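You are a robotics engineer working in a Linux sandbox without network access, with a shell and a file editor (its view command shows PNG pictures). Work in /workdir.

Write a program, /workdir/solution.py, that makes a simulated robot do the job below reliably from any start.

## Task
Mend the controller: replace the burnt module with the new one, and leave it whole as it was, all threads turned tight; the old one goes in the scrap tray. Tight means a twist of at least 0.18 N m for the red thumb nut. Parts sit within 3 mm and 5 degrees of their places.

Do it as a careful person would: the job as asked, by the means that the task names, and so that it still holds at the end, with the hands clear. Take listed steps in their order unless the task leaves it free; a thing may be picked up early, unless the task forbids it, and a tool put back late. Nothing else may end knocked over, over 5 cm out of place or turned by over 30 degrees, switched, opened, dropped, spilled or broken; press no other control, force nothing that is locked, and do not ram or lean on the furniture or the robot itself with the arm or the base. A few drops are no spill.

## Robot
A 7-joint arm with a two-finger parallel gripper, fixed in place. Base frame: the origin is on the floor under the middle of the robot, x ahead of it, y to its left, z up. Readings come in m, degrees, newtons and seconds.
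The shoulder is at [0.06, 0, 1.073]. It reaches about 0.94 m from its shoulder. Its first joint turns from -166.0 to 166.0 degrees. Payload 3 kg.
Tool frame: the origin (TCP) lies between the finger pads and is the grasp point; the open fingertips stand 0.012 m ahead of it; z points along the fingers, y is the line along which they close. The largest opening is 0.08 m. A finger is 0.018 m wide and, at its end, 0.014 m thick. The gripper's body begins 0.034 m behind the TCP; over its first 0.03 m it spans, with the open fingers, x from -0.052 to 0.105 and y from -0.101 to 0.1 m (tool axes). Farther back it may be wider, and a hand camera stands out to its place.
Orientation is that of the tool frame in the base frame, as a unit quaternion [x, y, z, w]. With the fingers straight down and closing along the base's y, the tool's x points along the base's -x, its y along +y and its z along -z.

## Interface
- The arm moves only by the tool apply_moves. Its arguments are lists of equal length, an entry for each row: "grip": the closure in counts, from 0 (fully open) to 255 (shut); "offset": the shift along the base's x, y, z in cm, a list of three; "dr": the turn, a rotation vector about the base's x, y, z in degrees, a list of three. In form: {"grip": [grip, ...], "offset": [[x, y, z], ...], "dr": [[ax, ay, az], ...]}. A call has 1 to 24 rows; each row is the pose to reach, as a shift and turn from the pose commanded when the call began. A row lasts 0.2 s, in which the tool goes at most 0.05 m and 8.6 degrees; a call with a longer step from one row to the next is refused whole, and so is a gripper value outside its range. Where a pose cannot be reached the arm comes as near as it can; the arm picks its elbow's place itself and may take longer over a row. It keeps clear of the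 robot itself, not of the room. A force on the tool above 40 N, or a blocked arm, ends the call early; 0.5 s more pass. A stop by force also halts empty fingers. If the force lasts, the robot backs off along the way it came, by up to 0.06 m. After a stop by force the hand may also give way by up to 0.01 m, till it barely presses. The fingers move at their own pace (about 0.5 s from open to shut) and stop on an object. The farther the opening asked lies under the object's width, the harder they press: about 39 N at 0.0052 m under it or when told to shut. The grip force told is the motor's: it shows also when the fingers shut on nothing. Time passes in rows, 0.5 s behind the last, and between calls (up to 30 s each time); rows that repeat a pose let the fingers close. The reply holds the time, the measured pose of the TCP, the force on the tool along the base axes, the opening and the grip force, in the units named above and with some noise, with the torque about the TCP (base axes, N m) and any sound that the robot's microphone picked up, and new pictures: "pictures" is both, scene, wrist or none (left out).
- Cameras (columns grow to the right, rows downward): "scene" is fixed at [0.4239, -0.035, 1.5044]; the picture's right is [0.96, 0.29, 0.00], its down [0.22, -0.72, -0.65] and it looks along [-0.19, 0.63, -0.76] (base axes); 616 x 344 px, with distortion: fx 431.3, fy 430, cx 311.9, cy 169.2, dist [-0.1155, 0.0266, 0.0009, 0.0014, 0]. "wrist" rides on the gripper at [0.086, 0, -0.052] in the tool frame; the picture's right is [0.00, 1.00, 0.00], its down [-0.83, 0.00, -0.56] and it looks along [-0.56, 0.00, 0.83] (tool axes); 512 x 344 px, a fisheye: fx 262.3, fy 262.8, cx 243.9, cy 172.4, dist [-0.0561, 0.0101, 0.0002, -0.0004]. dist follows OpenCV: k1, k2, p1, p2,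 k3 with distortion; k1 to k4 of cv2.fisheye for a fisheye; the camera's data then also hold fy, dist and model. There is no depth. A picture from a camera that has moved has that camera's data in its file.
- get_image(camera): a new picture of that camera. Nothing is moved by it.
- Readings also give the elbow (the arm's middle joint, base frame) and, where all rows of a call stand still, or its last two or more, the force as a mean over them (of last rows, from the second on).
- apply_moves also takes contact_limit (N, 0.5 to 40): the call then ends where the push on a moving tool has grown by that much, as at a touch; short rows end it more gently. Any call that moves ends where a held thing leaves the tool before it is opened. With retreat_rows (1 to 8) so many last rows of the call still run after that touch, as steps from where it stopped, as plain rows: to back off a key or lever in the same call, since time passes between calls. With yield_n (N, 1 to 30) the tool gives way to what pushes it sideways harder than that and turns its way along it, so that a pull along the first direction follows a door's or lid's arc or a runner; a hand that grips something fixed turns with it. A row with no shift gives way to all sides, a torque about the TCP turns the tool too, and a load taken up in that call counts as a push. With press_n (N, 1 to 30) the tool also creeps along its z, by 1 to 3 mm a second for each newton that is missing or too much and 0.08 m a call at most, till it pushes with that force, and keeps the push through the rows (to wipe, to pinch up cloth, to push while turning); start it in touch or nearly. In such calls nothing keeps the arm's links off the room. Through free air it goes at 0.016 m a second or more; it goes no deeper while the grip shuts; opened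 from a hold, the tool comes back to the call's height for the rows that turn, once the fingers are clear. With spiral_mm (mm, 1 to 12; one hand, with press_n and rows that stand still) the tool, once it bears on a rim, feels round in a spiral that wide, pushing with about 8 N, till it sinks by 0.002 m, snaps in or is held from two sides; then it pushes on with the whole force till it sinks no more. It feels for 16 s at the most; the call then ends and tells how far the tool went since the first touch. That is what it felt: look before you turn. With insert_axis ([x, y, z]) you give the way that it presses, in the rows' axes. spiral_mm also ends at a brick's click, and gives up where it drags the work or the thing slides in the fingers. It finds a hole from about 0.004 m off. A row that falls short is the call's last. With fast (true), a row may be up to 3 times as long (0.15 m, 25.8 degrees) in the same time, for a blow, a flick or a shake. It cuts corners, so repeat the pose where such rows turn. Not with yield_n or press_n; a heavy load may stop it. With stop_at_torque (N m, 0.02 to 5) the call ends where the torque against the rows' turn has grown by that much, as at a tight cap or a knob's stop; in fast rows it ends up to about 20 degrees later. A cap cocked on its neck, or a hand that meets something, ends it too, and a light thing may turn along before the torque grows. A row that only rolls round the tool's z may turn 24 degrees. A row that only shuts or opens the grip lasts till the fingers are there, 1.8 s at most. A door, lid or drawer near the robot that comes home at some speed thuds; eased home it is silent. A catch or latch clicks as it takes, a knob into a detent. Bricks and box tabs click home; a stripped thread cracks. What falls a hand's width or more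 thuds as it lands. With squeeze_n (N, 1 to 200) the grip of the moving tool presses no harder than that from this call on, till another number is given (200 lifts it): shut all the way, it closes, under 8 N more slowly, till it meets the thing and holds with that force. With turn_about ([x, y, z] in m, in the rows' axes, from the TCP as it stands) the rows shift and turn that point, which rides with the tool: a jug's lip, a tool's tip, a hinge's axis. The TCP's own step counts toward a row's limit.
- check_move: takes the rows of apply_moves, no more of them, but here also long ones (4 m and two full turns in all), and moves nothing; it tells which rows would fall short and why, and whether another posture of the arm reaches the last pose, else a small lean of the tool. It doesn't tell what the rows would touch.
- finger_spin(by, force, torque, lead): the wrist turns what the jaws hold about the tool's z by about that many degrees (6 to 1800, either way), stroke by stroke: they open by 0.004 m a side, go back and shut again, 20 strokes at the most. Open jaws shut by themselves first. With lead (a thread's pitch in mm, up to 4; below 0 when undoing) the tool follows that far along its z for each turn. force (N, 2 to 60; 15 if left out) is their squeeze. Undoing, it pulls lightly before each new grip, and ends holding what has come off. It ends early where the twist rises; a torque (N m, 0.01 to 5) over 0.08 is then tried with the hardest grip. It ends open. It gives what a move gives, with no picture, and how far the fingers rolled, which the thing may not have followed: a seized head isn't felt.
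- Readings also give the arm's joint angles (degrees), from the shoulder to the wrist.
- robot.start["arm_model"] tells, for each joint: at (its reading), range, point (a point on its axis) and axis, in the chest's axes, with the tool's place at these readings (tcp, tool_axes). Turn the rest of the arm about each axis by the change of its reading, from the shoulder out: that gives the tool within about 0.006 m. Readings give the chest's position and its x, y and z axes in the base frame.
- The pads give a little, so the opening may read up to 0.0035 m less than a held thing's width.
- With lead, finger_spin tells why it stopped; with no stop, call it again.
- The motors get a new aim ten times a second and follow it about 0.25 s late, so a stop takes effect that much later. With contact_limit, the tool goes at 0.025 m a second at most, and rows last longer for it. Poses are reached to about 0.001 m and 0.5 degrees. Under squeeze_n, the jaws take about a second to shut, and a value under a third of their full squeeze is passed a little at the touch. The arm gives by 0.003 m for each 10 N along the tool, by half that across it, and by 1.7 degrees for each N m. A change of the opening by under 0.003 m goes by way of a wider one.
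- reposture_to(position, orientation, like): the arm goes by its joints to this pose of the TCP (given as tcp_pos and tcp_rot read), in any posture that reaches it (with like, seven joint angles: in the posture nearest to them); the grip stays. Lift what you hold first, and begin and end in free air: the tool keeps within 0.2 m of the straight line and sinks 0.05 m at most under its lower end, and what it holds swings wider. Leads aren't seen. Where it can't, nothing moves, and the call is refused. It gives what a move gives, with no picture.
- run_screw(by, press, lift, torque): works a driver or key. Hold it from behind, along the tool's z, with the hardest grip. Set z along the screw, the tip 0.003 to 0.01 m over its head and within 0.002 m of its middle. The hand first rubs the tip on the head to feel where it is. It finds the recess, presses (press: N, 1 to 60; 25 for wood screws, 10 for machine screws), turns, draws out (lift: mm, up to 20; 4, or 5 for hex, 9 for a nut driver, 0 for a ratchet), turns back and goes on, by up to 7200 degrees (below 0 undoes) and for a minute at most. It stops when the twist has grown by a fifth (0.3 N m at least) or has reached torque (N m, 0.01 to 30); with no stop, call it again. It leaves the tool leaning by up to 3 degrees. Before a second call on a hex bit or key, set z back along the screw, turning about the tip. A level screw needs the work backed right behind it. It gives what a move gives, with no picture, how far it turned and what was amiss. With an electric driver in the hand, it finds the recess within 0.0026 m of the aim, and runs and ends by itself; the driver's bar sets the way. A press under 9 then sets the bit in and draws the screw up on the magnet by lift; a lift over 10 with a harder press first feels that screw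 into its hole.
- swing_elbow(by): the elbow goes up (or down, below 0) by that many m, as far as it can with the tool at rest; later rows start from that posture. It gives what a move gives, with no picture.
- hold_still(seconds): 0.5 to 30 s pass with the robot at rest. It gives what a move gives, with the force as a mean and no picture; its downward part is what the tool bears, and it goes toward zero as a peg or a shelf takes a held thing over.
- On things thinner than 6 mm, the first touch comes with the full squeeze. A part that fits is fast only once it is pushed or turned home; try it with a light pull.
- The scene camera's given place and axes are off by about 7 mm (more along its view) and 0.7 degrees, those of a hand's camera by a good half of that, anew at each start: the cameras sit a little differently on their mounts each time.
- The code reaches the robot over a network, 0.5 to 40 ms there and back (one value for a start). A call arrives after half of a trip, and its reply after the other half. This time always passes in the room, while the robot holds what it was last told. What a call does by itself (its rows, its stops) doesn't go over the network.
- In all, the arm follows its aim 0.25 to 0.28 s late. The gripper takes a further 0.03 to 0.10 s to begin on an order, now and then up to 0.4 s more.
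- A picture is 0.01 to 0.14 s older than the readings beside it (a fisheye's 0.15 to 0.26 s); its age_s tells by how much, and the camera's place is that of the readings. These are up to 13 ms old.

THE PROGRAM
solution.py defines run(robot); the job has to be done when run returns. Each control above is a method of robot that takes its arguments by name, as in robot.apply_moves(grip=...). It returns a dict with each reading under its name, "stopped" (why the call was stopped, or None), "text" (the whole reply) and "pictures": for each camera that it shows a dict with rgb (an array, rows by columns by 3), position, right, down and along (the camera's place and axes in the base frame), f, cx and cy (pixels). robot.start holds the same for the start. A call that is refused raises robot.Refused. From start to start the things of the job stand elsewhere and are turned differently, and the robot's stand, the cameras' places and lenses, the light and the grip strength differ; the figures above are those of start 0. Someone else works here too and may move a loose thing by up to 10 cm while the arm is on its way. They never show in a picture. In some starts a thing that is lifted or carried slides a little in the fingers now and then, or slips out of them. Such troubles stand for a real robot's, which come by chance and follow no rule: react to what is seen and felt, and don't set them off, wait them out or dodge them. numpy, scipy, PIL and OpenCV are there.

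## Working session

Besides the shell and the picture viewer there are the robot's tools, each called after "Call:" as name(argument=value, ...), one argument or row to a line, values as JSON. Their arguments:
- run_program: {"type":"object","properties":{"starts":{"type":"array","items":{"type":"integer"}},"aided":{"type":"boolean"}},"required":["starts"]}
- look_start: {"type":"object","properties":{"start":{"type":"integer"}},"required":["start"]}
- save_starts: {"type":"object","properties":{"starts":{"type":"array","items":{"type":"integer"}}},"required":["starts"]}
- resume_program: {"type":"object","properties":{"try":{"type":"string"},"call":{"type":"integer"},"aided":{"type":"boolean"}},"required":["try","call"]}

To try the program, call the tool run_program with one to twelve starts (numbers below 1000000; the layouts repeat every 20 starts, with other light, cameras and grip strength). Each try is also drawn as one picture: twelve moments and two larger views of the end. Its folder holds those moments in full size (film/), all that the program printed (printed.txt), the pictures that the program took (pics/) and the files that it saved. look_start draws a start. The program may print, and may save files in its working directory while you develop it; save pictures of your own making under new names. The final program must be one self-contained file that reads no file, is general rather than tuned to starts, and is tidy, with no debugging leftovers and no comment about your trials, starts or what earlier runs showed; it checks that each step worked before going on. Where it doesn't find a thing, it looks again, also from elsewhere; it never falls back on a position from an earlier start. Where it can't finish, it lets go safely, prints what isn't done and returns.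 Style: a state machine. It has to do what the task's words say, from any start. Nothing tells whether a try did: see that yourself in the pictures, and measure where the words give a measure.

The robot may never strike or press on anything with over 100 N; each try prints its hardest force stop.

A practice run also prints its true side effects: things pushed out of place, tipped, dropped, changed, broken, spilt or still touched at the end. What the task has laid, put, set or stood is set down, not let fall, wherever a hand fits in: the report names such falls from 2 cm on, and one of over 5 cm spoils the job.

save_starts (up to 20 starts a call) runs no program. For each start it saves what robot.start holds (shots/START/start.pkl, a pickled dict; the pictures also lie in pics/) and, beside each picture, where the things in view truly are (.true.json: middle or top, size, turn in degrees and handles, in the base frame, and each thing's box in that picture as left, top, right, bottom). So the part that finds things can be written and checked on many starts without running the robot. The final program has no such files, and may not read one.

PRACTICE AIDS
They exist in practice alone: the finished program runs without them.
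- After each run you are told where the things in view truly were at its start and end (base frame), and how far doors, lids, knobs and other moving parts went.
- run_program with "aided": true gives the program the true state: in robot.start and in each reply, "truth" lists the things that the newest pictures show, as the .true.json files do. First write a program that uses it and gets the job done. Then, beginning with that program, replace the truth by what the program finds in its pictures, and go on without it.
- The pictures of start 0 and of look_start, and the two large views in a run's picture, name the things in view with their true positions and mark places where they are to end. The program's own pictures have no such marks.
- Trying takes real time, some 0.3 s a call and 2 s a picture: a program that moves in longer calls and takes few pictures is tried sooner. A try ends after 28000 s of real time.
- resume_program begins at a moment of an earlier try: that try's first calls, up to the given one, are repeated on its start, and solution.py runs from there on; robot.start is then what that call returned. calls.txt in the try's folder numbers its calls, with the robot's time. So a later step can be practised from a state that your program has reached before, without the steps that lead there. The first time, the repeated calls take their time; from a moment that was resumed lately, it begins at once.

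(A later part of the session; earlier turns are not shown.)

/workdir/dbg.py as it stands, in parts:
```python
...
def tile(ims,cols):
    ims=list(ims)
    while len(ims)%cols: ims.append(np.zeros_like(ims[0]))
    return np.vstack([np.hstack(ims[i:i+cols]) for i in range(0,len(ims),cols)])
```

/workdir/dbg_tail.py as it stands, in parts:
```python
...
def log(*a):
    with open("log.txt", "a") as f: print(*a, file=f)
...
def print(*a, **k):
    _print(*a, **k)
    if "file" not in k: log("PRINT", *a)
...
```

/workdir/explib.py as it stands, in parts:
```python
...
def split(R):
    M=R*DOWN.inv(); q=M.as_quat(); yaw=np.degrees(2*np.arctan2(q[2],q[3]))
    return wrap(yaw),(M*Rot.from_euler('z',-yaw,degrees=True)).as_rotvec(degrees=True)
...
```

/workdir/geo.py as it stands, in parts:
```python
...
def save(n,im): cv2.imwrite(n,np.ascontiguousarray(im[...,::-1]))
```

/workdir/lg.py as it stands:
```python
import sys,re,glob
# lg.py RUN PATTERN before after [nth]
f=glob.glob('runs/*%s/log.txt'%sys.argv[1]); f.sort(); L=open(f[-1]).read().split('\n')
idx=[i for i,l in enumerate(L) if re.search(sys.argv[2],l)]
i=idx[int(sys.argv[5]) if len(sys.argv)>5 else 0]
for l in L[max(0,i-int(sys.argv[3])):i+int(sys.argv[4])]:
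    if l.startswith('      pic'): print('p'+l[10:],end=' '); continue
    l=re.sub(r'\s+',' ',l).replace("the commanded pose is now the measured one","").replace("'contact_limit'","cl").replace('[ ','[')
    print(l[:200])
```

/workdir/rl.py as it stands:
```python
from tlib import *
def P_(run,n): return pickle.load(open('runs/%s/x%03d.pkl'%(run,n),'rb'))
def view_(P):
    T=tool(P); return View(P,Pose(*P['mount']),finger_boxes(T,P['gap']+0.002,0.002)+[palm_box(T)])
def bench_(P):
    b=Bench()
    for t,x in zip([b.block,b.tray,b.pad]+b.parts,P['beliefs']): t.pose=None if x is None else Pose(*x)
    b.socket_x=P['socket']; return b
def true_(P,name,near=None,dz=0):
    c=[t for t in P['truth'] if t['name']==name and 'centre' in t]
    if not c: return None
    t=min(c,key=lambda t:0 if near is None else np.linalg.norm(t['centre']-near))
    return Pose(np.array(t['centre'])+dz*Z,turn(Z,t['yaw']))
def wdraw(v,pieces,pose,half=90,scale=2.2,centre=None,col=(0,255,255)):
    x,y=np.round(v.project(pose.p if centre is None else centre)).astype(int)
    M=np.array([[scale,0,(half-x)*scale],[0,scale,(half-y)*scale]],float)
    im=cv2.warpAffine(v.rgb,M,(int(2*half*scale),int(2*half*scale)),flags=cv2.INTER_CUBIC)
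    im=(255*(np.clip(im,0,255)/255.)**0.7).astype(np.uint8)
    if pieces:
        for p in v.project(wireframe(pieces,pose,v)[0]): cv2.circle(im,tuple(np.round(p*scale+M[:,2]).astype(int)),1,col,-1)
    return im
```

```bash
cd /workdir && cat > sm.py <<'EOF'
import sys,re,glob
for r in sys.argv[1:]:
    f=sorted(glob.glob('runs/*%s/log.txt'%r))[-1]; L=open(f).read().split('\n'); print('==',f)
    on=False; last=''
    for l in L:
        if l.startswith('      pic'): last='p'+l[10:]; continue
        on|=l.startswith('DROP')
        if on and re.match(r'(DROP|PRINT|END|TOSS|  inspect|  grasp|    make_out|  release)',l) and 'scrap tray at' not in l:
            if l.startswith('  inspect'): l+=' '+sh
            print(last,re.sub(r'\s+',' ',l).replace('[ ','[').replace('burnt module','B').replace('Could not put the B in the scrap tray this time','')[:150])
        m=re.match(r'    recognise (\S+)',l)
        if m: sh='s='+m.group(1)
EOF
python sm.py 024_start9100
```

```text
== runs/024_start9100/log.txt
p61 DROP B [103.6 -121.4 30.1] tray [112.9 -133.7 -32.9]
p67  inspect False B at [93.7 -131.8 -20. ] yaw -3.7 tilt 64.3 ERR [4. 1. 7.5] dyaw 179.2 true tilt 93 s=0.52
p73  inspect True B at [89.4 -131.7 -25.3] yaw 35.9 tilt 89.0 ERR [-0.1 1.1 1.3] dyaw -141.2 true tilt 93 s=0.86
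p76  inspect True B at [89.5 -131.8 -25.5] yaw 22.7 tilt 88.9 ERR [-0. 1.1 1.2] dyaw -154.4 true tilt 93 s=1.07
p76  grasp B Site (array([87.8, -130.2, -6.7]), 'yaw -3 lean 14 open 0.032 room -0.6', 'skew', 0) 11.4s
p79 DROP B [132.5 -135. 6.7] tray [110.5 -134.5 -32.5]
p85  inspect True B at [122.3 -125.5 -26.1] yaw -147.0 tilt 91.4 ERR [-0.3 0.3 0.5] dyaw 15.0 true tilt 93 s=0.83
p88  inspect True B at [122.3 -125.7 -25.4] yaw -81.5 tilt 90.3 ERR [-0.2 0.1 1.1] dyaw 80.5 true tilt 93 s=1.02
p88  grasp B Site (array([120.6, -126.2, -18.9]), 'yaw -7 lean 0 open 0.047 room 2.0', 'skew', 24) 4.9s
p91 DROP B [74.9 -92.8 55.4] tray [113.4 -138.2 -32.7]
p97  inspect False B at [78.9 -94.8 -4.2] yaw -83.1 tilt 91.3 ERR [-0.1 0. 1.3] dyaw 69.9 true tilt 93 s=0.62
p103  inspect False B at [44.8 -322.9 -11.4] yaw -174.6 tilt 120.7 ERR [-36. -230.8 -6.9] dyaw -21.5 true tilt 93 s=-0.05
p106  inspect False B at [69.7 -311.6 -6.8] yaw 11.3 tilt 86.4 ERR [-11.6 -215.6 -1.1] dyaw 164.3 true tilt 93 s=0.03
p109  inspect False B at [63.3 -319.6 -47.4] yaw -175.9 tilt 117.8 ERR [-17.4 -227.6 -42.8] dyaw -22.9 true tilt 93 s=-0.00
p117  inspect False B at [-434.2 -16.6 -20.4] yaw -130.0 tilt 137.8 ERR [-513.7 77.3 -16.4] dyaw 23.0 true tilt 93 s=-0.08
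p120  inspect False B at [-120. -128.1 -25.1] yaw -172.2 tilt 120.0 ERR [-199. -34.1 -20.6] dyaw -19.2 true tilt 93 s=-0.03
p123  inspect False B at [117. -16.1 -37.6] yaw 151.1 tilt 0.0 ERR [36.1 77.8 -29.9] dyaw -55.8 true tilt 93 s=-0.00
p123  make_out 0.61 B at [78.9 -94.4 -5. ] yaw -168.9 tilt 92.6 ERR [-0.1 0.4 0.5] dyaw -15.9 true tilt 93 (3 views, 109.8s)
p123  make_out -0.00 B at [55.6 -306.5 3.9] yaw -158.2 tilt 90.4 ERR [-26. -210.6 9.4] dyaw -5.2 true tilt 93 (3 views, 91.9s)
p123  make_out -0.00 B at [41. -310.5 3.4] yaw 34.2 tilt 53.8 ERR [-39.9 -214.9 10.2] dyaw -172.8 true tilt 93 (3 views, 98.7s)
p123  make_out -0.00 B at [59.6 -298.6 -50.1] yaw -103.0 tilt 83.3 ERR [-23.3 -204.3 -44.3] dyaw 50.1 true tilt 93 (3 views, 92.0s)
p123  make_out -0.03 B at [-457.2 -10.5 -23.9] yaw -122.3 tilt 139.8 ERR [-536.7 83.3 -19.9] dyaw 30.7 true tilt 93 (3 views, 79.9s)
p123  make_out -0.00 B at [-121.7 -110.1 -47.1] yaw -114.0 tilt 94.9 ERR [-204.5 -15.4 -41.7] dyaw 39.0 true tilt 93 (3 views, 69.9s)
p123  make_out -0.00 B at [103.4 -27.6 -46.1] yaw -119.4 tilt 104.5 ERR [24.5 66.1 -41. ] dyaw 33.6 true tilt 93 (3 views, 60.3s)
p128  inspect True B at [79.1 -95. -3.8] yaw -27.4 tilt 87.8 ERR [0.1 -0.1 1.8] dyaw 125.6 true tilt 93 s=0.79
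p128  grasp B Site (array([77.5, -95.8, 2.6]), 'yaw 28 lean 0 open 0.032 room 7.7', 'skew', 0) 1.2s
p134  release B at [115.9 -137.4 -25.4] yaw -79.6 tilt 90.0 ERR [-2.4 2. 1.2] dyaw 95.4 true tilt 93
p137  inspect True B at [118. -138.5 -26.2] yaw 172.1 tilt 92.3 ERR [-0.3 0.9 0.3] dyaw -12.9 true tilt 93 s=1.14
p140  inspect True B at [117.9 -138.8 -25.5] yaw 1.6 tilt 88.5 ERR [-0.4 0.6 1.1] dyaw 176.6 true tilt 93 s=1.07
p140  grasp B Site (array([116.1, -138.9, -19. ]), 'yaw 5 lean 0 open 0.032 room 9.9', 'skew', 0) 1.2s
p143 DROP B [125. -113.2 16.7] tray [115.5 -137.3 -32.6]
p149  inspect True B at [122.7 -116.1 -19.3] yaw -18.8 tilt 97.1 ERR [-0.4 1.9 1.1] dyaw -3.8 true tilt 99 s=0.70
p152  inspect True B at [123.2 -115.9 -19.7] yaw -17.6 tilt 98.7 ERR [0.1 2.1 0.6] dyaw -2.6 true tilt 99 s=0.98
p152  grasp B Site (array([121.9, -120. , -13.3]), 'yaw -18 lean 3 open 0.039 room 6.3', 'skew', 0) 0.7s
p155 DROP B [60.8 -75.7 53.4] tray [113.7 -137.4 -32.5]
p161  inspect False B at [63.1 -55.5 -25.1] yaw -156.8 tilt 87.2 ERR [7.6 45.4 4.6] dyaw -139.7 true tilt 180 s=-0.00
p167  inspect False B at [-434.8 -15.3 -22.5] yaw -120.6 tilt 126.8 ERR [-488.9 87.8 5.9] dyaw -103.6 true tilt 180 s=-0.04
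p170  inspect False B at [-68.4 -59.2 -12.3] yaw -91.5 tilt 81.8 ERR [-124.2 41.7 17.7] dyaw -74.4 true tilt 180 s=-0.04
p173  inspect False B at [-105.5 -346.3 -8.4] yaw 4.8 tilt 120.4 ERR [-161.3 -245. 20.1] dyaw 21.8 true tilt 180 s=0.02
p181  inspect False B at [-66.5 -51.2 -13.5] yaw 43.8 tilt 24.5 ERR [-121.9 52.6 18. ] dyaw 60.9 true tilt 180 s=-0.00
p184  inspect False B at [-33.1 -51.4 -21.1] yaw 48.5 tilt 8.2 ERR [-89.2 51.7 10.6] dyaw 65.6 true tilt 180 s=-0.00
p187  inspect False B at [-128.3 -138.2 -47.4] yaw 178.9 tilt 100.3 ERR [-182. -35.1 -18.1] dyaw -164.1 true tilt 180 s=-0.00
p187  make_out -0.00 B at [60. -35.7 -22.4] yaw -159.5 tilt 62.7 ERR [3.5 69. 8.2] dyaw -142.5 true tilt 180 (3 views, 38.7s)
p187  make_out -0.61 B at [-431.6 -11.8 -37.5] yaw 175.8 tilt 126.2 ERR [-485.7 91.4 -9.1] dyaw -167.1 true tilt 180 (3 views, 39.3s)
p187  make_out -0.00 B at [-71.7 -53.4 -15.5] yaw 82.8 tilt 108.8 ERR [-127.6 47.6 13.4] dyaw 99.9 true tilt 180 (3 views, 40.5s)
p187  make_out -0.00 B at [-108.7 -340.2 1.3] yaw -51.4 tilt 104.9 ERR [-166.3 -238.1 30.4] dyaw -34.3 true tilt 180 (3 views, 32.0s)
p187  make_out -0.00 B at [-64.5 -52.4 -26.5] yaw 61.4 tilt 76.1 ERR [-120.2 52.7 3.6] dyaw 78.5 true tilt 180 (3 views, 31.1s)
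p187  make_out -0.00 B at [-31.9 -28.9 -24.1] yaw 107.3 tilt 35.5 ERR [-86.5 74.3 7.2] dyaw 124.3 true tilt 180 (3 views, 27.6s)
p187  make_out -0.00 B at [-126.9 -118.8 -46.1] yaw 84.6 tilt 90.9 ERR [-184.8 -15.9 -16.5] dyaw 101.7 true tilt 180 (3 views, 33.0s)
p187 PRINT Could not find a thing this time: the B was not found.
p193  inspect False B at [59.9 -53.7 -30.7] yaw 163.0 tilt 90.1 ERR [3.2 47.1 -1.1] dyaw -180.0 true tilt 180 s=-0.00
p199  inspect False B at [-429.8 -18.8 -21.1] yaw 43.3 tilt 140.6 ERR [-485.3 82.9 6.9] dyaw 60.3 true tilt 180 s=-0.13
p202  inspect False B at [-294.6 89.8 -7.3] yaw 23.7 tilt 164.4 ERR [-351.1 193.1 20.3] dyaw 40.7 true tilt 180 s=0.39
p205  inspect False B at [-106.4 -343.7 -6.6] yaw 4.7 tilt 122.5 ERR [-162.6 -242.6 21.9] dyaw 21.7 true tilt 180 s=0.20
p213  inspect False B at [105.6 -27.8 -0.5] yaw -171.5 tilt 69.9 ERR [48.2 76.5 29.8] dyaw -154.4 true tilt 180 s=-0.00
p216  inspect False B at [-56.3 -49.6 -17.4] yaw 121.8 tilt 180.0 ERR [-112.4 53.2 10.1] dyaw 138.8 true tilt 180 s=-0.00
p219  inspect False B at [-131.4 -107.7 -48.3] yaw 178.2 tilt 106.1 ERR [-185.5 -4.7 -19.2] dyaw -164.7 true tilt 180 s=-0.00
p219  make_out -0.00 B at [51.6 -34.5 -26.7] yaw 163.6 tilt 101.0 ERR [-4.1 66.3 2.5] dyaw -179.4 true tilt 180 (3 views, 16.6s)
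p219  make_out -0.36 B at [-427.1 -12.9 -29.9] yaw -88.6 tilt 126.1 ERR [-481.6 90.1 -1.5] dyaw -71.5 true tilt 180 (3 views, 14.3s)
p219  make_out 0.00 B at [-298.1 106.4 7.4] yaw 23.6 tilt 164.5 ERR [-354.7 209.6 35. ] dyaw 40.6 true tilt 180 (3 views, 16.4s)
p219  make_out -0.00 B at [-110.6 -329.2 5.4] yaw 162.4 tilt 94.4 ERR [-166.1 -224.4 34.9] dyaw 179.5 true tilt 180 (3 views, 20.4s)
p219  make_out -0.00 B at [100.3 -40.9 5. ] yaw 41.0 tilt 90.8 ERR [45.5 60.3 34.6] dyaw 58.0 true tilt 180 (3 views, 20.3s)
p219  make_out -0.00 B at [-55.5 -52.5 -18.4] yaw 179.1 tilt 71.5 ERR [-111.8 52.3 11.9] dyaw -163.9 true tilt 180 (3 views, 22.1s)
p219  make_out -0.00 B at [-125.9 -120.9 -50.5] yaw -86.2 tilt 90.0 ERR [-184.2 -18.2 -20.9] dyaw -69.2 true tilt 180 (3 views, 26.0s)
p219 PRINT Could not find a thing this time: the B was not found.
p225  inspect False B at [53.8 -61.5 -9.7] yaw -82.4 tilt 75.7 ERR [-2. 39.7 20.4] dyaw -65.4 true tilt 180 s=0.02
p231  inspect True B at [-236.4 -20.9 -32.5] yaw 130.9 tilt 0.0 ERR [-292.2 82.4 -0.7] dyaw 147.9 true tilt 180 s=0.95
p236  inspect True B at [-236.3 -20.8 -32.9] yaw 130.8 tilt 0.0 ERR [-292.1 82.5 -1.2] dyaw 147.8 true tilt 180 s=1.13
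p236  grasp B Site (array([-236.3, -20.8, -24.4]), 'yaw 41 lean 0 open 0.045 room 8.6', 'skew', 0) 0.7s
p239 PRINT : the B slipped out of the fingers.
p245  inspect True B at [-239.2 -17.2 -32.9] yaw 128.6 tilt 0.0 ERR [-295.2 85.8 -1.2] dyaw 145.6 true tilt 180 s=0.95
p250  inspect True B at [-239.1 -17.1 -33. ] yaw 128.5 tilt 0.0 ERR [-295.2 85.8 -1.2] dyaw 145.5 true tilt 180 s=1.20
p250  grasp B Site (array([-239.1, -17.1, -24.5]), 'yaw 38 lean 0 open 0.045 room 8.5', 'skew', 0) 0.6s
p255  release B at [115.6 -137.7 -29. ] yaw 93.1 tilt 0.1 ERR [59.6 -34.7 2.7] dyaw 110.2 true tilt 180
p258  inspect True B at [116.3 -137.6 -28. ] yaw 93.6 tilt 0.0 ERR [60.2 -34.7 3.7] dyaw 110.6 true tilt 180 s=1.22
p258 END after 5
p258 PRINT Done: the new module is in, both nuts are tight and the B is in the tray.
```

```bash
cd /workdir && python sm.py 024_start9202 024_start9304 024_start9610 | grep -v "make_out -0\|inspect False.*s=-\?0.[01]" | cut -c1-135
```

```text
== runs/024_start9202/log.txt
p63 DROP B [131.8 -162.1 33.1] tray [160.2 -137.6 -33.1]
p69  inspect False B at [126.8 -144.2 -14.2] yaw -13.7 tilt 147.5 ERR [-13.7 -28.2 6.4] dyaw 25.2 true tilt 99 s=0.22
p75  inspect True B at [142. -113.7 -19.3] yaw -38.7 tilt 97.0 ERR [1.3 0.4 2.8] dyaw 0.2 true tilt 99 s=0.69
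p78  inspect True B at [141.7 -113.9 -18.2] yaw -39.2 tilt 96.3 ERR [0.9 0.1 3.9] dyaw -0.3 true tilt 99 s=0.70
p78  grasp B Site (array([138.9, -117.2, -1.2]), 'yaw -39 lean 3 open 0.039 room 4.2', 'skew', 0) 1.5s
p81 DROP B [32.6 -26.8 67.2] tray [161.1 -137.8 -32.4]
p87  inspect False B at [41.7 -33.9 45.2] yaw -9.7 tilt 91.7 ERR [4.7 -8.5 -68.5] dyaw -89.7 true tilt 108 s=0.43
p113  inspect False B at [-415.6 76.2 -4.3] yaw -148.4 tilt 85.7 ERR [-74.1 117.7 -60.8] dyaw -149.1 true tilt 108 s=0.37
p113  make_out 0.24 B at [42.8 -34.8 46.3] yaw -19.1 tilt 94.2 ERR [383.2 10.6 -10.6] dyaw -19.8 true tilt 108 (3 views, 80.1s)
p113  make_out 0.10 B at [-336.2 -17.1 -5. ] yaw -175.3 tilt 127.3 ERR [4.3 24.5 -63. ] dyaw -176.0 true tilt 108 (3 views, 95.2s)
p113  make_out 0.00 B at [-52.3 0.1 8.4] yaw -176.5 tilt 18.3 ERR [287.6 43.6 -46.2] dyaw -177.2 true tilt 108 (3 views, 100.1s)
p113  make_out 0.00 B at [-192.2 -26.2 -32.7] yaw 23.7 tilt 2.5 ERR [148.3 17. -87.3] dyaw 23.0 true tilt 108 (3 views, 76.9s)
p113  make_out 0.00 B at [-416.4 100.8 5.2] yaw 29.3 tilt 118.1 ERR [-77. 142.7 -52.5] dyaw 28.7 true tilt 108 (3 views, 81.9s)
p118  inspect False B at [43.4 -35.7 45.4] yaw 22.9 tilt 87.0 ERR [4.5 0.4 -64.2] dyaw 101.8 true tilt 108 s=0.59
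p144  make_out 0.24 B at [40. -37.3 53.7] yaw -172.5 tilt 93.6 ERR [66.9 -0.4 -13.2] dyaw -93.6 true tilt 108 (3 views, 44.4s)
p144  make_out 0.07 B at [-451.7 -19. -21.1] yaw 155.0 tilt 98.0 ERR [-423.9 17.6 -88.1] dyaw -126.0 true tilt 108 (3 views, 39.2s)
p144  make_out 0.05 B at [-337.8 5.5 -12.6] yaw 10.4 tilt 161.5 ERR [-311. 39.6 -81.4] dyaw 89.4 true tilt 108 (3 views, 47.3s)
p144  grasp B Site (array([43.4, -31.7, 52.1]), 'yaw -0 lean 0 open 0.055 room 14.7', 'skew', 0) 0.6s
p145 PRINT : the B does not seem to be where it was.
p151  inspect True B at [43.3 -16.8 40.8] yaw 177.5 tilt 35.9 ERR [-0.1 0.5 0.8] dyaw 178.5 true tilt 37 s=0.66
p156  inspect True B at [43.4 -16.9 40.8] yaw 178.2 tilt 36.5 ERR [0.2 0.3 0.8] dyaw 179.1 true tilt 37 s=0.90
p156  grasp B Site (array([43.3, -19.3, 50.5]), 'yaw 89 lean 0 open 0.056 room 10.6', 'skew', 0) 0.5s
p162 PRINT : something is in the hand's way.
p163 PRINT : something is in the hand's way.
p165 PRINT : something is in the hand's way.
p165 PRINT Not done: the B into the scrap tray; the new module into its socket; the clamp bar back onto its studs; both thumb nuts tigh
p169  release B at [-20.4 -160.3 -21.4] yaw 0.1 tilt 0.2 ERR [-0.9 10.3 12. ] dyaw 180.0 true tilt 0
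== runs/024_start9304/log.txt
p64 DROP B [28.7 -61.9 56.2] tray [66. -139.7 -33.1]
p90  inspect True B at [26.2 -74.9 -24.9] yaw -3.5 tilt 99.5 ERR [-0.1 1.1 -0.5] dyaw 0.9 true tilt 99 s=0.89
p95  inspect True B at [26.4 -74.7 -24.9] yaw -4.1 tilt 100.0 ERR [0.1 1.3 -0.4] dyaw 0.3 true tilt 99 s=0.97
p95  grasp B Site (array([26. , -80.1, -6.8]), 'yaw -4 lean 14 open 0.038 room -0.9', 'skew', 0) 3.7s
p100  release B at [67.4 -141.5 -19.1] yaw 0.0 tilt 89.8 ERR [0.6 2.1 1.7] dyaw -0.6 true tilt 99
p103  inspect True B at [66.6 -142.3 -20.4] yaw 1.0 tilt 97.9 ERR [-0.2 1.2 0.1] dyaw 0.4 true tilt 99 s=1.04
p106  inspect True B at [66.5 -142.2 -20.6] yaw 0.8 tilt 98.1 ERR [-0.3 1.4 -0.1] dyaw 0.2 true tilt 99 s=1.06
p106  grasp B Site (array([66.5, -146.9, -13.7]), 'yaw 1 lean 7 open 0.038 room 0.3', 'skew', 0) 1.3s
p109 DROP B [19.9 -41.8 55.9] tray [67. -141. -32.9]
p115  inspect False B at [33.1 -35. 38.4] yaw 2.4 tilt 86.6 ERR [37.4 85.3 69.3] dyaw -168.2 true tilt 93 s=0.28
p121  inspect True B at [-1.6 -118.1 -30. ] yaw -49.1 tilt 90.9 ERR [0.7 0.4 0.7] dyaw 140.3 true tilt 93 s=0.89
p126  inspect True B at [-1.3 -118.1 -30.1] yaw 75.6 tilt 90.0 ERR [1. 0.4 0.7] dyaw -95.0 true tilt 93 s=1.04
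p126  grasp B Site None 26.6s
p129  grasp B Rest None 29.7s
p129 PRINT : there is no room to grip the B.
p137  inspect True B at [-1.6 -118.2 -30.2] yaw 75.4 tilt 90.1 ERR [0.9 0.2 0.6] dyaw -95.3 true tilt 93 s=1.06
p137  grasp B Site (array([-0.7, -120.9, -10.4]), 'yaw -20 lean 26 open 0.039 room -0.9', 'skew', 12) 26.2s
p138 PRINT : something is in the hand's way.
p146  inspect True B at [-1.5 -118.1 -30.9] yaw -9.2 tilt 92.8 ERR [0.8 0.4 -0.1] dyaw -179.9 true tilt 93 s=1.01
p146  grasp B Site None 23.0s
p149  grasp B Rest None 31.9s
p149 PRINT : there is no room to grip the B.
p157  inspect True B at [-1.3 -118.3 -30.3] yaw 16.5 tilt 90.7 ERR [0.9 0.4 0.6] dyaw -154.1 true tilt 93 s=0.99
p157  grasp B Site None 21.0s
p160  grasp B Rest (array([-0.5, -121. , -10.6]), 'yaw -21 lean 26 open 0.040 room -1.0', 'skew', 12) 28.4s
p161 PRINT : something is in the hand's way.
p161 PRINT Not done: the B into the scrap tray; the new module into its socket; the clamp bar back onto its studs; both thumb nuts tigh
== runs/024_start9610/log.txt
p65 DROP B [33.8 -29.3 57.9] tray [141.2 -120.8 -33.2]
p71  inspect False B at [46.7 -34.3 53.3] yaw 0.4 tilt 89.7 ERR [11. -3.5 -60.7] dyaw -79.7 true tilt 6 s=0.31
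p77  inspect False B at [-233. -56.2 -16.7] yaw -35.5 tilt 142.6 ERR [-14.7 0.2 -76.4] dyaw 105.3 true tilt 5 s=0.30
p80  inspect False B at [-446.8 -11.4 -29.3] yaw 104.4 tilt 90.8 ERR [-57.7 58.1 -77.3] dyaw 104.3 true tilt 5 s=0.21
p83 PRINT Could not find a thing this time: the arm stopped on its way: stopped in row 15: the held thing left the tool; the commanded 
p89  inspect False B at [46.9 -34.2 52.7] yaw 0.7 tilt 89.7 ERR [367.4 -2.5 82.8] dyaw 171.5 true tilt 0 s=0.36
p95  inspect True B at [-320.4 -29.2 -32.7] yaw 9.7 tilt 0.0 ERR [0.2 0.4 -0.6] dyaw -179.4 true tilt 0 s=0.87
p100  inspect True B at [-320.4 -28.9 -32.8] yaw 9.6 tilt 0.0 ERR [0.2 0.7 -0.7] dyaw -179.6 true tilt 0 s=0.99
p100  grasp B Site (array([-320.4, -28.9, -24.3]), 'yaw 10 lean 0 open 0.035 room 8.7', 'skew', 0) 3.0s
p105  release B at [143.8 -120.1 -28.8] yaw 3.0 tilt 0.1 ERR [0.3 0.4 -0.6] dyaw 179.9 true tilt 0
p108  inspect True B at [143.8 -120.2 -28.5] yaw 3.3 tilt 0.0 ERR [0.4 0.3 -0.3] dyaw -179.8 true tilt 0 s=1.19
p111  inspect True B at [143.7 -120.1 -28.3] yaw 3.4 tilt 0.0 ERR [0.3 0.4 -0.1] dyaw -179.7 true tilt 0 s=1.21
p111  grasp B Site (array([143.7, -120.1, -19.8]), 'yaw 3 lean 0 open 0.035 room 9.4', 'skew', 0) 1.6s
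p114 DROP B [95.5 -79.3 55.5] tray [143.1 -120. -33. ]
p140  inspect True B at [69.9 -75.2 -28.2] yaw -167.7 tilt 88.7 ERR [0.5 -0.9 3. ] dyaw -129.8 true tilt 93 s=0.64
p145  inspect True B at [69.9 -75.1 -28.7] yaw -153.4 tilt 88.7 ERR [0.6 -0.8 2.5] dyaw -115.5 true tilt 93 s=0.87
p145  grasp B Site None 15.8s
p148  grasp B Rest None 19.1s
p148 PRINT : there is no room to grip the B.
p156  inspect True B at [70.1 -74.9 -28.9] yaw -148.2 tilt 88.8 ERR [0.6 -0.6 2.3] dyaw -110.2 true tilt 93 s=0.87
p156  grasp B Site None 16.9s
p159  grasp B Rest None 18.7s
p159 PRINT : there is no room to grip the B.
p167  inspect True B at [69.4 -75.2 -28.6] yaw 153.8 tilt 88.4 ERR [0.2 -0.8 2.5] dyaw -168.3 true tilt 93 s=0.83
p167  grasp B Site None 14.9s
p170  grasp B Rest None 18.1s
p170 PRINT : there is no room to grip the B.
p178  inspect True B at [70. -75. -28.9] yaw -166.8 tilt 88.4 ERR [0.5 -0.5 2.4] dyaw -128.9 true tilt 93 s=0.91
p178  grasp B Site None 14.7s
p181  grasp B Rest None 17.4s
p181 PRINT : there is no room to grip the B.
p181 PRINT Not done: the B into the scrap tray; the new module into its socket; the clamp bar back onto its studs; both thumb nuts tigh
```

```bash
cd /workdir && python lg.py 024_start9202 "in the hand's way" 22 14 0 | cut -c1-175; echo ======; python lg.py 023_start51315 "slipped" 4 1 | cut -c1-220
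```

```text
 apply t=1193 [43.7 -19.4 49.6] yaw 88.9 lean 0.4 F [0.3, 0.4, 0.1] gap 55.8/0 q7 -68 {cl: 10} 
 apply t=1195 [43.8 -19.5 49.3] yaw 88.9 lean 0.4 F [0.6, 0.2, 0.6] gap 43.6/41 q7 -68 
p158  in hand 0.31 shift [-0. 0.5 0.8] pitch -1.5 burnt module at [43.4 -19.9 40. ] yaw 178.9 tilt 0.8 ERR [0.9 2. 1.4] dyaw 179.8 true tilt 38
 apply t=1198 [43.1 -19.5 73.4] yaw 88.9 lean 0.4 F [-0.6, -0.7, -0.7] gap 43.6/40 q7 -69 {cl: 12} 
p159  in hand 0.32 shift [2.3 0.3 3. ] pitch -1.5 burnt module at [44.9 -20.2 61.1] yaw 179.0 tilt 2.2 ERR [2.5 1.7 -1.5] dyaw 179.9 true tilt 38
 apply t=1200 [43.5 -20.2 89.3] yaw 88.9 lean 0.4 F [0.2, 0.0, -0.3] gap 43.6/41 q7 -70 
p160  in hand 0.29 shift [-3. 2. 2.2] pitch 0.0 burnt module at [40. -22.6 77.8] yaw 178.9 tilt 0.8 ERR [-2.4 -0.6 -0.8] dyaw 179.8 true tilt 38
 hold [-0.4 -0. 8.5] burnt module at [43.1 -20.1 80.8] yaw 178.9 tilt 0.8 ERR [0.6 1.8 2.2] dyaw 179.8 true tilt 38
 apply t=1206 [162. -135.3 8. ] yaw 4.1 lean 1.3 F [1.3, -0.6, -1.0] gap 43.6/41 q7 -1 
p161  in hand 0.32 shift [2. 0. 0.3] pitch 0.0 burnt module at [161.6 -136.7 -1.5] yaw 94.1 tilt 1.8 ERR [2.3 -2.6 0.8] dyaw -180.0 true tilt 37
 apply t=1208 [161.6 -135.9 23.4] yaw 4.3 lean 1.2 F [0.4, 0.4, -0.3] gap 43.6/41 q7 -1 
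p162  in hand 0.31 shift [-0. -0.7 0.5] pitch -0.0 burnt module at [161.8 -135.2 13.7] yaw 94.3 tilt 1.7 ERR [3.2 -0.4 1. ] dyaw 179.2 true tilt 37
 hold [-0.4 -0. 8.5] burnt module at [161.6 -135.3 14.9] yaw 94.3 tilt 0.2 ERR [2.9 -0.4 2.3] dyaw 179.2 true tilt 37
 refit 0.51 [98. 83. 25.5] [-0.6 -1.6 0. ] -0.05
 apply t=1211 [161.8 -136.9 -8.6] yaw 4.3 lean 1.2 F [-0.3, 0.3, 1.0] gap 43.6/41 q7 -0 {cl: 8} stopped in row 11: the force on the tool changed by as much as was asked; the c
 apply t=1212 [161.8 -136.9 -8.7] yaw 4.3 lean 1.1 F [0.5, 0.6, 1.0] gap 43.6/40 q7 -0 {cl: 8} stopped in row 3: the force on the tool changed by as much as was asked; the com
 apply t=1213 [162. -136. 10.7] yaw 4.3 lean 0.9 F [0.0, -0.4, -0.3] gap 43.6/41 q7 -1 
PRINT Could not put the burnt module in the scrap tray this time: something is in the hand's way.
STATE t=1213 SCRAP_MODULE burnt module
 apply t=1215 [161.1 -136.7 8.5] yaw -34.8 lean 1.0 F [-0.4, -0.3, -0.5] gap 43.6/41 q7 33 
p163  in hand 0.25 shift [-0.7 -0.7 0.3] pitch -0.5 burnt module at [162. -135.7 -1. ] yaw 55.2 tilt 1.9 ERR [2.7 -1.6 1.4] dyaw -179.9 true tilt 37
 hold [-0.4 -0. 8.5] burnt module at [161.4 -136.2 0. ] yaw 55.2 tilt 0.3 ERR [2.1 -2. 2.4] dyaw -179.9 true tilt 37
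 refit 0.53 [98. 83. 25.5] [-0.6 0.6 0. ] 0.06
 apply t=1218 [161.2 -136.3 -9. ] yaw -34.8 lean 1.0 F [0.0, -1.7, 1.3] gap 43.6/41 q7 33 {cl: 8} stopped in row 6: the force on the tool changed by as much as was asked; the 
 apply t=1219 [160.8 -136.4 -8.9] yaw -34.8 lean 1.1 F [0.3, 0.0, 1.6] gap 43.6/41 q7 33 {cl: 8} stopped in row 3: the force on the tool changed by as much as was asked; the c
 apply t=1220 [160.8 -136.4 10.7] yaw -34.8 lean 1.1 F [-0.2, 0.7, -1.0] gap 43.6/41 q7 33 
PRINT Could not put the burnt module in the scrap tray this time: something is in the hand's way.
STATE t=1220 SCRAP_MODULE burnt module
 apply t=1225 [161.7 -135.1 9. ] yaw 118.8 lean 0.4 F [-0.1, 0.4, -0.3] gap 43.6/41 q7 -100 
 apply t=1227 [161. -135.7 8.2] yaw -179.3 lean 0.9 F [-0.1, 0.5, -1.0] gap 43.6/41 q7 -155 
======
 in hand 0.70 shift [0.2 0.5 -0.5] pitch -1.0 thumb nut at [-95.7 -34.7 35.1] yaw 103.2 tilt 1.0 ERR [1.2 0.2 0.7] dyaw -61.8 true tilt 1
 hold [-0.1 0. 5.2] thumb nut at [-96.3 -35.3 33.4] yaw 103.2 tilt 0.0 ERR [0.5 -0.4 -1. ] dyaw -61.8 true tilt 1
 apply t=688 [-97.2 -0.3 85.5] yaw 1.6 lean 0.3 F [-0.7, 0.4, 0.9] gap 0.0/27 q7 25 
 apply t=690 [-97.2 -0.3 85.6] yaw 1.6 lean 0.3 F [-0.8, 0.7, -0.3] gap 20.0/0 q7 25 
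PRINT Could not put a thumb nut on its stud this time: the thumb nut slipped out of the fingers.
```

```bash
cd /workdir && python sm.py 024_start9015 024_start9406 024_start9119 | grep -v "make_out -\?0.0\|inspect False.*s=-\?0.[01]" | awk '/inspect True/{if(prev)next; prev=1; print; next}{prev=0; print}' | cut -c1-130
```

```text
== runs/024_start9015/log.txt
p61 DROP B [99.1 -143.1 31.5] tray [111.6 -122. -33.4]
p67  inspect False B at [123.9 -144.8 -4.4] yaw 33.9 tilt 63.7 ERR [-13.7 1. 15. ] dyaw -154.0 true tilt 98 s=0.25
p73  inspect True B at [140.5 -146.7 -17.6] yaw -86.6 tilt 158.8 ERR [4.1 -2.8 -1.2] dyaw 85.5 true tilt 98 s=0.69
p78  grasp B Site (array([141.8, -146.5, -13.6]), 'yaw 4 lean 0 open 0.057 room 3.4', 'skew', 0) 1.4s
p88 PRINT : something is in the hand's way.
p89 PRINT : something is in the hand's way.
p98  release B at [-60.7 -139.6 -22.5] yaw 60.3 tilt 116.7 ERR [10.6 8.9 7. ] dyaw 142.4 true tilt 0
p101  inspect True B at [-71.1 -147. -32.7] yaw -81.8 tilt 0.0 ERR [-0.8 -0. -0.2] dyaw 0.3 true tilt 0 s=0.89
p112  grasp B Site (array([-82.7, -198.3, -24.4]), 'yaw 10 lean 0 open 0.045 room 8.6', 'skew', 0) 2.6s
p117  release B at [111.6 -122.6 -28.9] yaw -92.4 tilt 0.3 ERR [0.2 -0.1 -0.3] dyaw -0.3 true tilt 0
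p120  inspect True B at [110.7 -123.2 -28.8] yaw -92.1 tilt 0.0 ERR [-0.8 -0.6 -0.2] dyaw -0.0 true tilt 0 s=1.20
p123  grasp B Site (array([110.9, -123. , -20.6]), 'yaw -2 lean 0 open 0.045 room 5.3', 'skew', 0) 3.0s
p126 DROP B [101.9 -107.2 18.8] tray [111.3 -122.9 -33.3]
p132  inspect True B at [95.1 -106.2 -28.1] yaw 101.9 tilt 0.0 ERR [-1.2 -0.6 0.5] dyaw 179.9 true tilt 0 s=0.85
p135  grasp B Site (array([99.3, -105.4, -15. ]), 'yaw 12 lean 18 open 0.048 room 1.4', 'skew', 54) 23.0s
p139 DROP B [90.4 -115.6 26.6] tray [110.4 -122.1 -32.8]
p145  inspect True B at [94. -117. -28.4] yaw 134.2 tilt 0.0 ERR [-1. -0.3 0.2] dyaw -179.9 true tilt 0 s=0.87
p148  grasp B Site (array([92.2, -118.6, -12.3]), 'yaw -46 lean 26 open 0.035 room -0.9', 'skew', 0) 13.9s
p152 DROP B [111.2 -73.8 52.2] tray [110.6 -124.6 -32.7]
p158  inspect False B at [105.1 -73.7 -5.5] yaw 5.8 tilt 87.7 ERR [10.8 -7.9 18. ] dyaw 5.8 true tilt 91 s=0.33
p181  inspect False B at [126.4 -67.1 -10.5] yaw 93.5 tilt 150.0 ERR [31.2 -3.5 11.1] dyaw 93.5 true tilt 91 s=0.37
p184  make_out 0.67 B at [93.7 -66.8 -23.5] yaw 179.5 tilt 92.0 ERR [-0.5 -1. -0.1] dyaw 179.5 true tilt 91 (3 views, 56.3s)
p184  make_out -0.14 B at [111.3 -286.5 -5.7] yaw -117.4 tilt 88.5 ERR [19. -223.8 17.8] dyaw -117.3 true tilt 91 (3 views, 42.4s)
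p184  make_out -0.16 B at [121.1 -292.7 -13.8] yaw 9.6 tilt 90.3 ERR [26.6 -226.9 9.6] dyaw 9.6 true tilt 91 (3 views, 44.4s)
p184  make_out 0.61 B at [94.2 -66.6 -22.8] yaw 178.8 tilt 89.9 ERR [0.1 -0.8 0.7] dyaw 178.8 true tilt 91 (3 views, 46.6s)
p184  make_out 0.29 B at [113. -70.2 -15.8] yaw 175.5 tilt 89.4 ERR [19. -4.4 7.7] dyaw 175.5 true tilt 91 (3 views, 40.9s)
p189  inspect True B at [93.2 -66.6 -23.2] yaw -179.8 tilt 90.9 ERR [-0.9 -0.8 0.2] dyaw -179.8 true tilt 91 s=0.87
p189  grasp B Site (array([93.2, -63.3, -5.3]), 'yaw 0 lean 7 open 0.038 room 2.2', 'skew', 0) 1.5s
p194  release B at [109.8 -122.1 -19.1] yaw -176.2 tilt 89.9 ERR [-0. -2.5 2.4] dyaw 179.8 true tilt 99
p197  inspect True B at [109.2 -120.4 -21.3] yaw -175.2 tilt 99.5 ERR [-0.7 -0.9 -0.1] dyaw -179.2 true tilt 99 s=1.10
p200  grasp B Site (array([108.6, -115.9, -14.2]), 'yaw 5 lean 7 open 0.038 room 4.1', 'skew', 0) 0.6s
p203 DROP B [91.5 -101.2 56.2] tray [109.9 -122.7 -33.1]
p229  inspect True B at [40. -66.7 -30.5] yaw -153.1 tilt 89.7 ERR [-0.8 1.4 1. ] dyaw -72.1 true tilt 93 s=0.70
p234  grasp B Site (array([41. , -72.9, -15.9]), 'yaw 10 lean 22 open 0.053 room 1.6', 'skew', 0) 3.9s
p240  release B at [110.3 -122.3 -24.8] yaw 136.0 tilt 90.1 ERR [-0.2 -0.4 2.7] dyaw -130.9 true tilt 93
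p243  inspect True B at [109.6 -121.4 -26.3] yaw -110.8 tilt 88.7 ERR [-0.9 0.6 1.2] dyaw -17.8 true tilt 93 s=1.00
p243 END after 5
p243 PRINT Done: the new module is in, both nuts are tight and the B is in the tray.
== runs/024_start9406/log.txt
p70 DROP B [4. -43.4 54. ] tray [12.1 -134.4 -32.9]
p82  inspect True B at [-31.5 -79.1 -30. ] yaw -94.8 tilt 88.1 ERR [0.1 1.1 0.9] dyaw -17.5 true tilt 92 s=0.66
p87  grasp B Site (array([-30.3, -84.2, -10.8]), 'yaw 13 lean 14 open 0.052 room -0.4', 'skew', 0) 11.4s
p88 PRINT : something is in the hand's way.
p96  inspect True B at [-31. -79.1 -30. ] yaw -136.6 tilt 89.1 ERR [0.4 1.1 0.9] dyaw -60.3 true tilt 93 s=0.82
p96  grasp B Site (array([-29.5, -85.2, -15.5]), 'yaw -166 lean 22 open 0.053 room 0.0', 'skew', 0) 10.5s
p97 PRINT : something is in the hand's way.
p105  inspect True B at [-31.8 -77.7 -29.9] yaw -170.2 tilt 90.3 ERR [0.6 1.5 1. ] dyaw -94.9 true tilt 93 s=0.78
p105  grasp B Site None 18.5s
p108  grasp B Rest (array([-29.9, -84. , -20.7]), 'yaw -163 lean 26 open 0.053 room -0.1', 'skew', 0) 21.9s
p109 PRINT : something is in the hand's way.
p117  inspect True B at [-31.5 -77.5 -30.1] yaw -158.3 tilt 89.8 ERR [0.9 1.7 0.9] dyaw -83.1 true tilt 93 s=0.81
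p117  grasp B Site None 14.5s
p120  grasp B Rest (array([-29.7, -83.5, -10.6]), 'yaw 17 lean 22 open 0.053 room -0.2', 'skew', 0) 17.8s
p132  release B at [179.6 -139.4 -25.9] yaw 30.3 tilt 6.5 ERR [4.7 2.3 6.2] dyaw -179.4 true tilt 0
p135  inspect True B at [176.4 -141.9 -33. ] yaw 30.5 tilt 0.0 ERR [1.2 -0.3 -0.9] dyaw -179.1 true tilt 0 s=0.84
p140  grasp B Site (array([176.3, -141.9, -24.6]), 'yaw 31 lean 0 open 0.035 room 8.4', 'skew', 0) 2.9s
p145  release B at [14.7 -136.8 -29.3] yaw 0.5 tilt 0.1 ERR [-0. -1.2 -1.2] dyaw 179.9 true tilt 0
p148  inspect True B at [15.2 -136. -28.8] yaw 1.0 tilt 0.0 ERR [0.6 -0.4 -0.7] dyaw -179.6 true tilt 0 s=1.15
p151  grasp B Site (array([15.4, -136.2, -20.3]), 'yaw 1 lean 0 open 0.035 room 2.4', 'skew', 0) 3.0s
p154 DROP B [19.5 -116.6 35.4] tray [14.1 -136.7 -33.2]
p166  inspect True B at [24.8 -145. -25.1] yaw -109.9 tilt 97.0 ERR [0.7 -1.5 1.7] dyaw -169.6 true tilt 93 s=0.67
p169  grasp B Site (array([23.8, -146.3, -18.2]), 'yaw 60 lean 3 open 0.034 room -0.4', 'skew', 0) 2.7s
p172 DROP B [57.6 -140.3 32.5] tray [13.2 -137.5 -32.3]
p178  inspect False B at [28.8 -134.3 -27.3] yaw 173.8 tilt 111.0 ERR [8.8 -2.8 -2. ] dyaw 17.1 true tilt 0 s=0.42
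p184  inspect True B at [22.2 -132.3 -28.8] yaw 156.9 tilt 0.0 ERR [0.4 -0.1 -0.6] dyaw 0.2 true tilt 0 s=0.93
p187  grasp B Site (array([22.2, -132.2, -20.5]), 'yaw -23 lean 0 open 0.035 room 0.0', 'skew', 0) 3.7s
p190 DROP B [17.1 -101.2 15.2] tray [13.7 -137.1 -32.4]
p202  inspect True B at [29.8 -156.1 -25.4] yaw -165.7 tilt 88.1 ERR [1.4 0.4 1.7] dyaw -29.3 true tilt 93 s=0.83
p205  grasp B Site (array([26.9, -158.9, -8.4]), 'yaw -57 lean 0 open 0.056 room 2.8', 'skew', 12) 4.3s
p208 DROP B [4.7 -112.4 36.8] tray [13.7 -137.2 -32.3]
p220  inspect True B at [41.2 -147.1 -25.5] yaw -134.8 tilt 88.4 ERR [1.5 0.5 1.6] dyaw -164.6 true tilt 93 s=0.88
p220 END after 5
p220 PRINT Done: the new module is in, both nuts are tight and the B is in the tray.
== runs/024_start9119/log.txt
p62 DROP B [154.7 -188. 31.4] tray [157.3 -135.9 -33.2]
p94  make_out -0.16 B at [156.8 -185.7 -10.8] yaw 114.4 tilt 60.7 ERR [-741.9 51.8 759.8] dyaw 45.0 true tilt 0 (3 views, 87.4s)
p94 PRINT Could not find a thing this time: the B was not found.
p126  make_out -0.20 B at [153. -184.2 -23.5] yaw -50.6 tilt 106.5 ERR [-744.3 51.5 745.5] dyaw -120.1 true tilt 0 (3 views, 39.6s
p126 PRINT Could not find a thing this time: the B was not found.
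p158  make_out -0.20 B at [158.8 -174.4 -32. ] yaw -105.4 tilt 93.4 ERR [-740.2 62.6 737.5] dyaw -174.8 true tilt 0 (3 views, 14.6
p158  make_out -0.43 B at [-439.9 -26. -28.2] yaw -79.6 tilt 87.4 ERR [-1340.1 208.5 741.5] dyaw -149.0 true tilt 0 (3 views, 19.2
p158 PRINT Could not find a thing this time: the B was not found.
p190 PRINT Could not find a thing this time: the B was not found.
p190 PRINT Not done: the B into the scrap tray; the new module into its socket; the clamp bar back onto its studs; both thumb nuts
```

```bash
cd /workdir && cat > z12.py <<'EOF'
from rl import *
import sys
ims=[]
for a in sys.argv[1:]:
    run,ns=a.split(':')
    for n in map(int,ns.split(',')):
        P=P_(run,n); v=view_(P); b=bench_(P); t=true_(P,'burnt module') or b.burnt.pose
        ims.append(wdraw(v,None,t,half=85,scale=1.9))
save('v/a.png',tile(ims,4))
EOF
python z12.py 024_start9100:156,157,159,160,161,162,163,191 024_start9406:80,81,82,88 024_start9610:138,139,140,144; python lg.py 024_start9406 "in the hand's way" 9 1 0 | cut -c1-175;  python lg.py 024_start9406 "in the hand's way" 5 1 1 | cut -c1-175;  python lg.py 024_start9406 "in the hand's way" 5 1 2 | cut -c1-175
```

```text
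 grasp burnt module Site (array([-30.3, -84.2, -10.8]), 'yaw 13 lean 14 open 0.052 room -0.4', 'skew', 0) 11.4s
 apply t=731 [-30.1 -83.4 33.4] yaw 13.2 lean 14.0 F [-0.2, 0.5, -0.4] gap 20.4/0 q7 39 
 apply t=732 [-30.1 -83.3 33.4] yaw 13.2 lean 14.0 F [-0.1, 0.0, 0.0] gap 52.4/0 q7 39 
p88  refit 0.85 [25.3 35. 16.5] [-0.1 0.3 0. ] -0.13
 apply t=734 [-28.8 -88. 8.2] yaw 13.2 lean 14.0 F [0.1, -0.2, 0.2] gap 52.4/0 q7 44 {cl: 6} 
 apply t=736 [-31.1 -83.8 -5.1] yaw 13.2 lean 14.0 F [-1.0, -1.3, 3.0] gap 52.4/0 q7 45 {cl: 6} stopped in row 6: the force on the tool changed by as much as was asked; the co
 apply t=737 [-30.8 -83.5 -5.9] yaw 13.2 lean 14.0 F [-0.4, 0.2, -0.1] gap 52.4/0 q7 45 {cl: 6} stopped in row 3: the force on the tool changed by as much as was asked; the co
 apply t=738 [-31.8 -83.7 14.8] yaw 13.2 lean 14.0 F [-0.8, -0.3, 0.0] gap 52.4/0 q7 42 
PRINT Could not put the burnt module in the scrap tray this time: something is in the hand's way.
 refit 0.61 [25.3 35. 16.5] [-0.8 -1. 0. ] -0.59
 apply t=781 [-27.7 -92.9 3.5] yaw -165.4 lean 21.8 F [0.4, 0.3, -0.9] gap 52.4/0 q7 -118 {cl: 6} 
 apply t=782 [-28.1 -89.8 -4.3] yaw -165.4 lean 21.7 F [-0.2, -1.6, 1.9] gap 52.4/0 q7 -117 {cl: 6} stopped in row 4: the force on the tool changed by as much as was asked; th
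 apply t=784 [-28.8 -89.5 -4.2] yaw -165.4 lean 21.7 F [-1.2, -0.3, 3.5] gap 52.4/0 q7 -117 {cl: 6} stopped in row 2: the force on the tool changed by as much as was asked; th
 apply t=785 [-28.1 -89.4 15.3] yaw -165.6 lean 21.7 F [0.2, 0.2, 0.1] gap 52.4/0 q7 -119 
PRINT Could not put the burnt module in the scrap tray this time: something is in the hand's way.
 refit 0.39 [25.3 35. 16.5] [-0.9 -0.3 0. ] -0.11
 apply t=844 [-27.7 -92.7 -3.5] yaw -163.4 lean 26.5 F [-0.3, 0.0, -0.5] gap 53.5/0 q7 -107 {cl: 6} 
 apply t=845 [-27.6 -92.6 -4.2] yaw -163.4 lean 26.4 F [-1.2, -1.2, 1.6] gap 53.5/0 q7 -107 {cl: 6} stopped in row 2: the force on the tool changed by as much as was asked; th
 apply t=846 [-27.2 -92.4 -4.1] yaw -163.4 lean 26.4 F [-1.8, -0.4, 3.7] gap 53.5/0 q7 -107 {cl: 6} stopped in row 2: the force on the tool changed by as much as was asked; th
 apply t=847 [-27.5 -92.1 15.6] yaw -163.5 lean 26.2 F [0.0, -0.1, 0.5] gap 53.5/0 q7 -110 
PRINT Could not put the burnt module in the scrap tray this time: something is in the hand's way.
```

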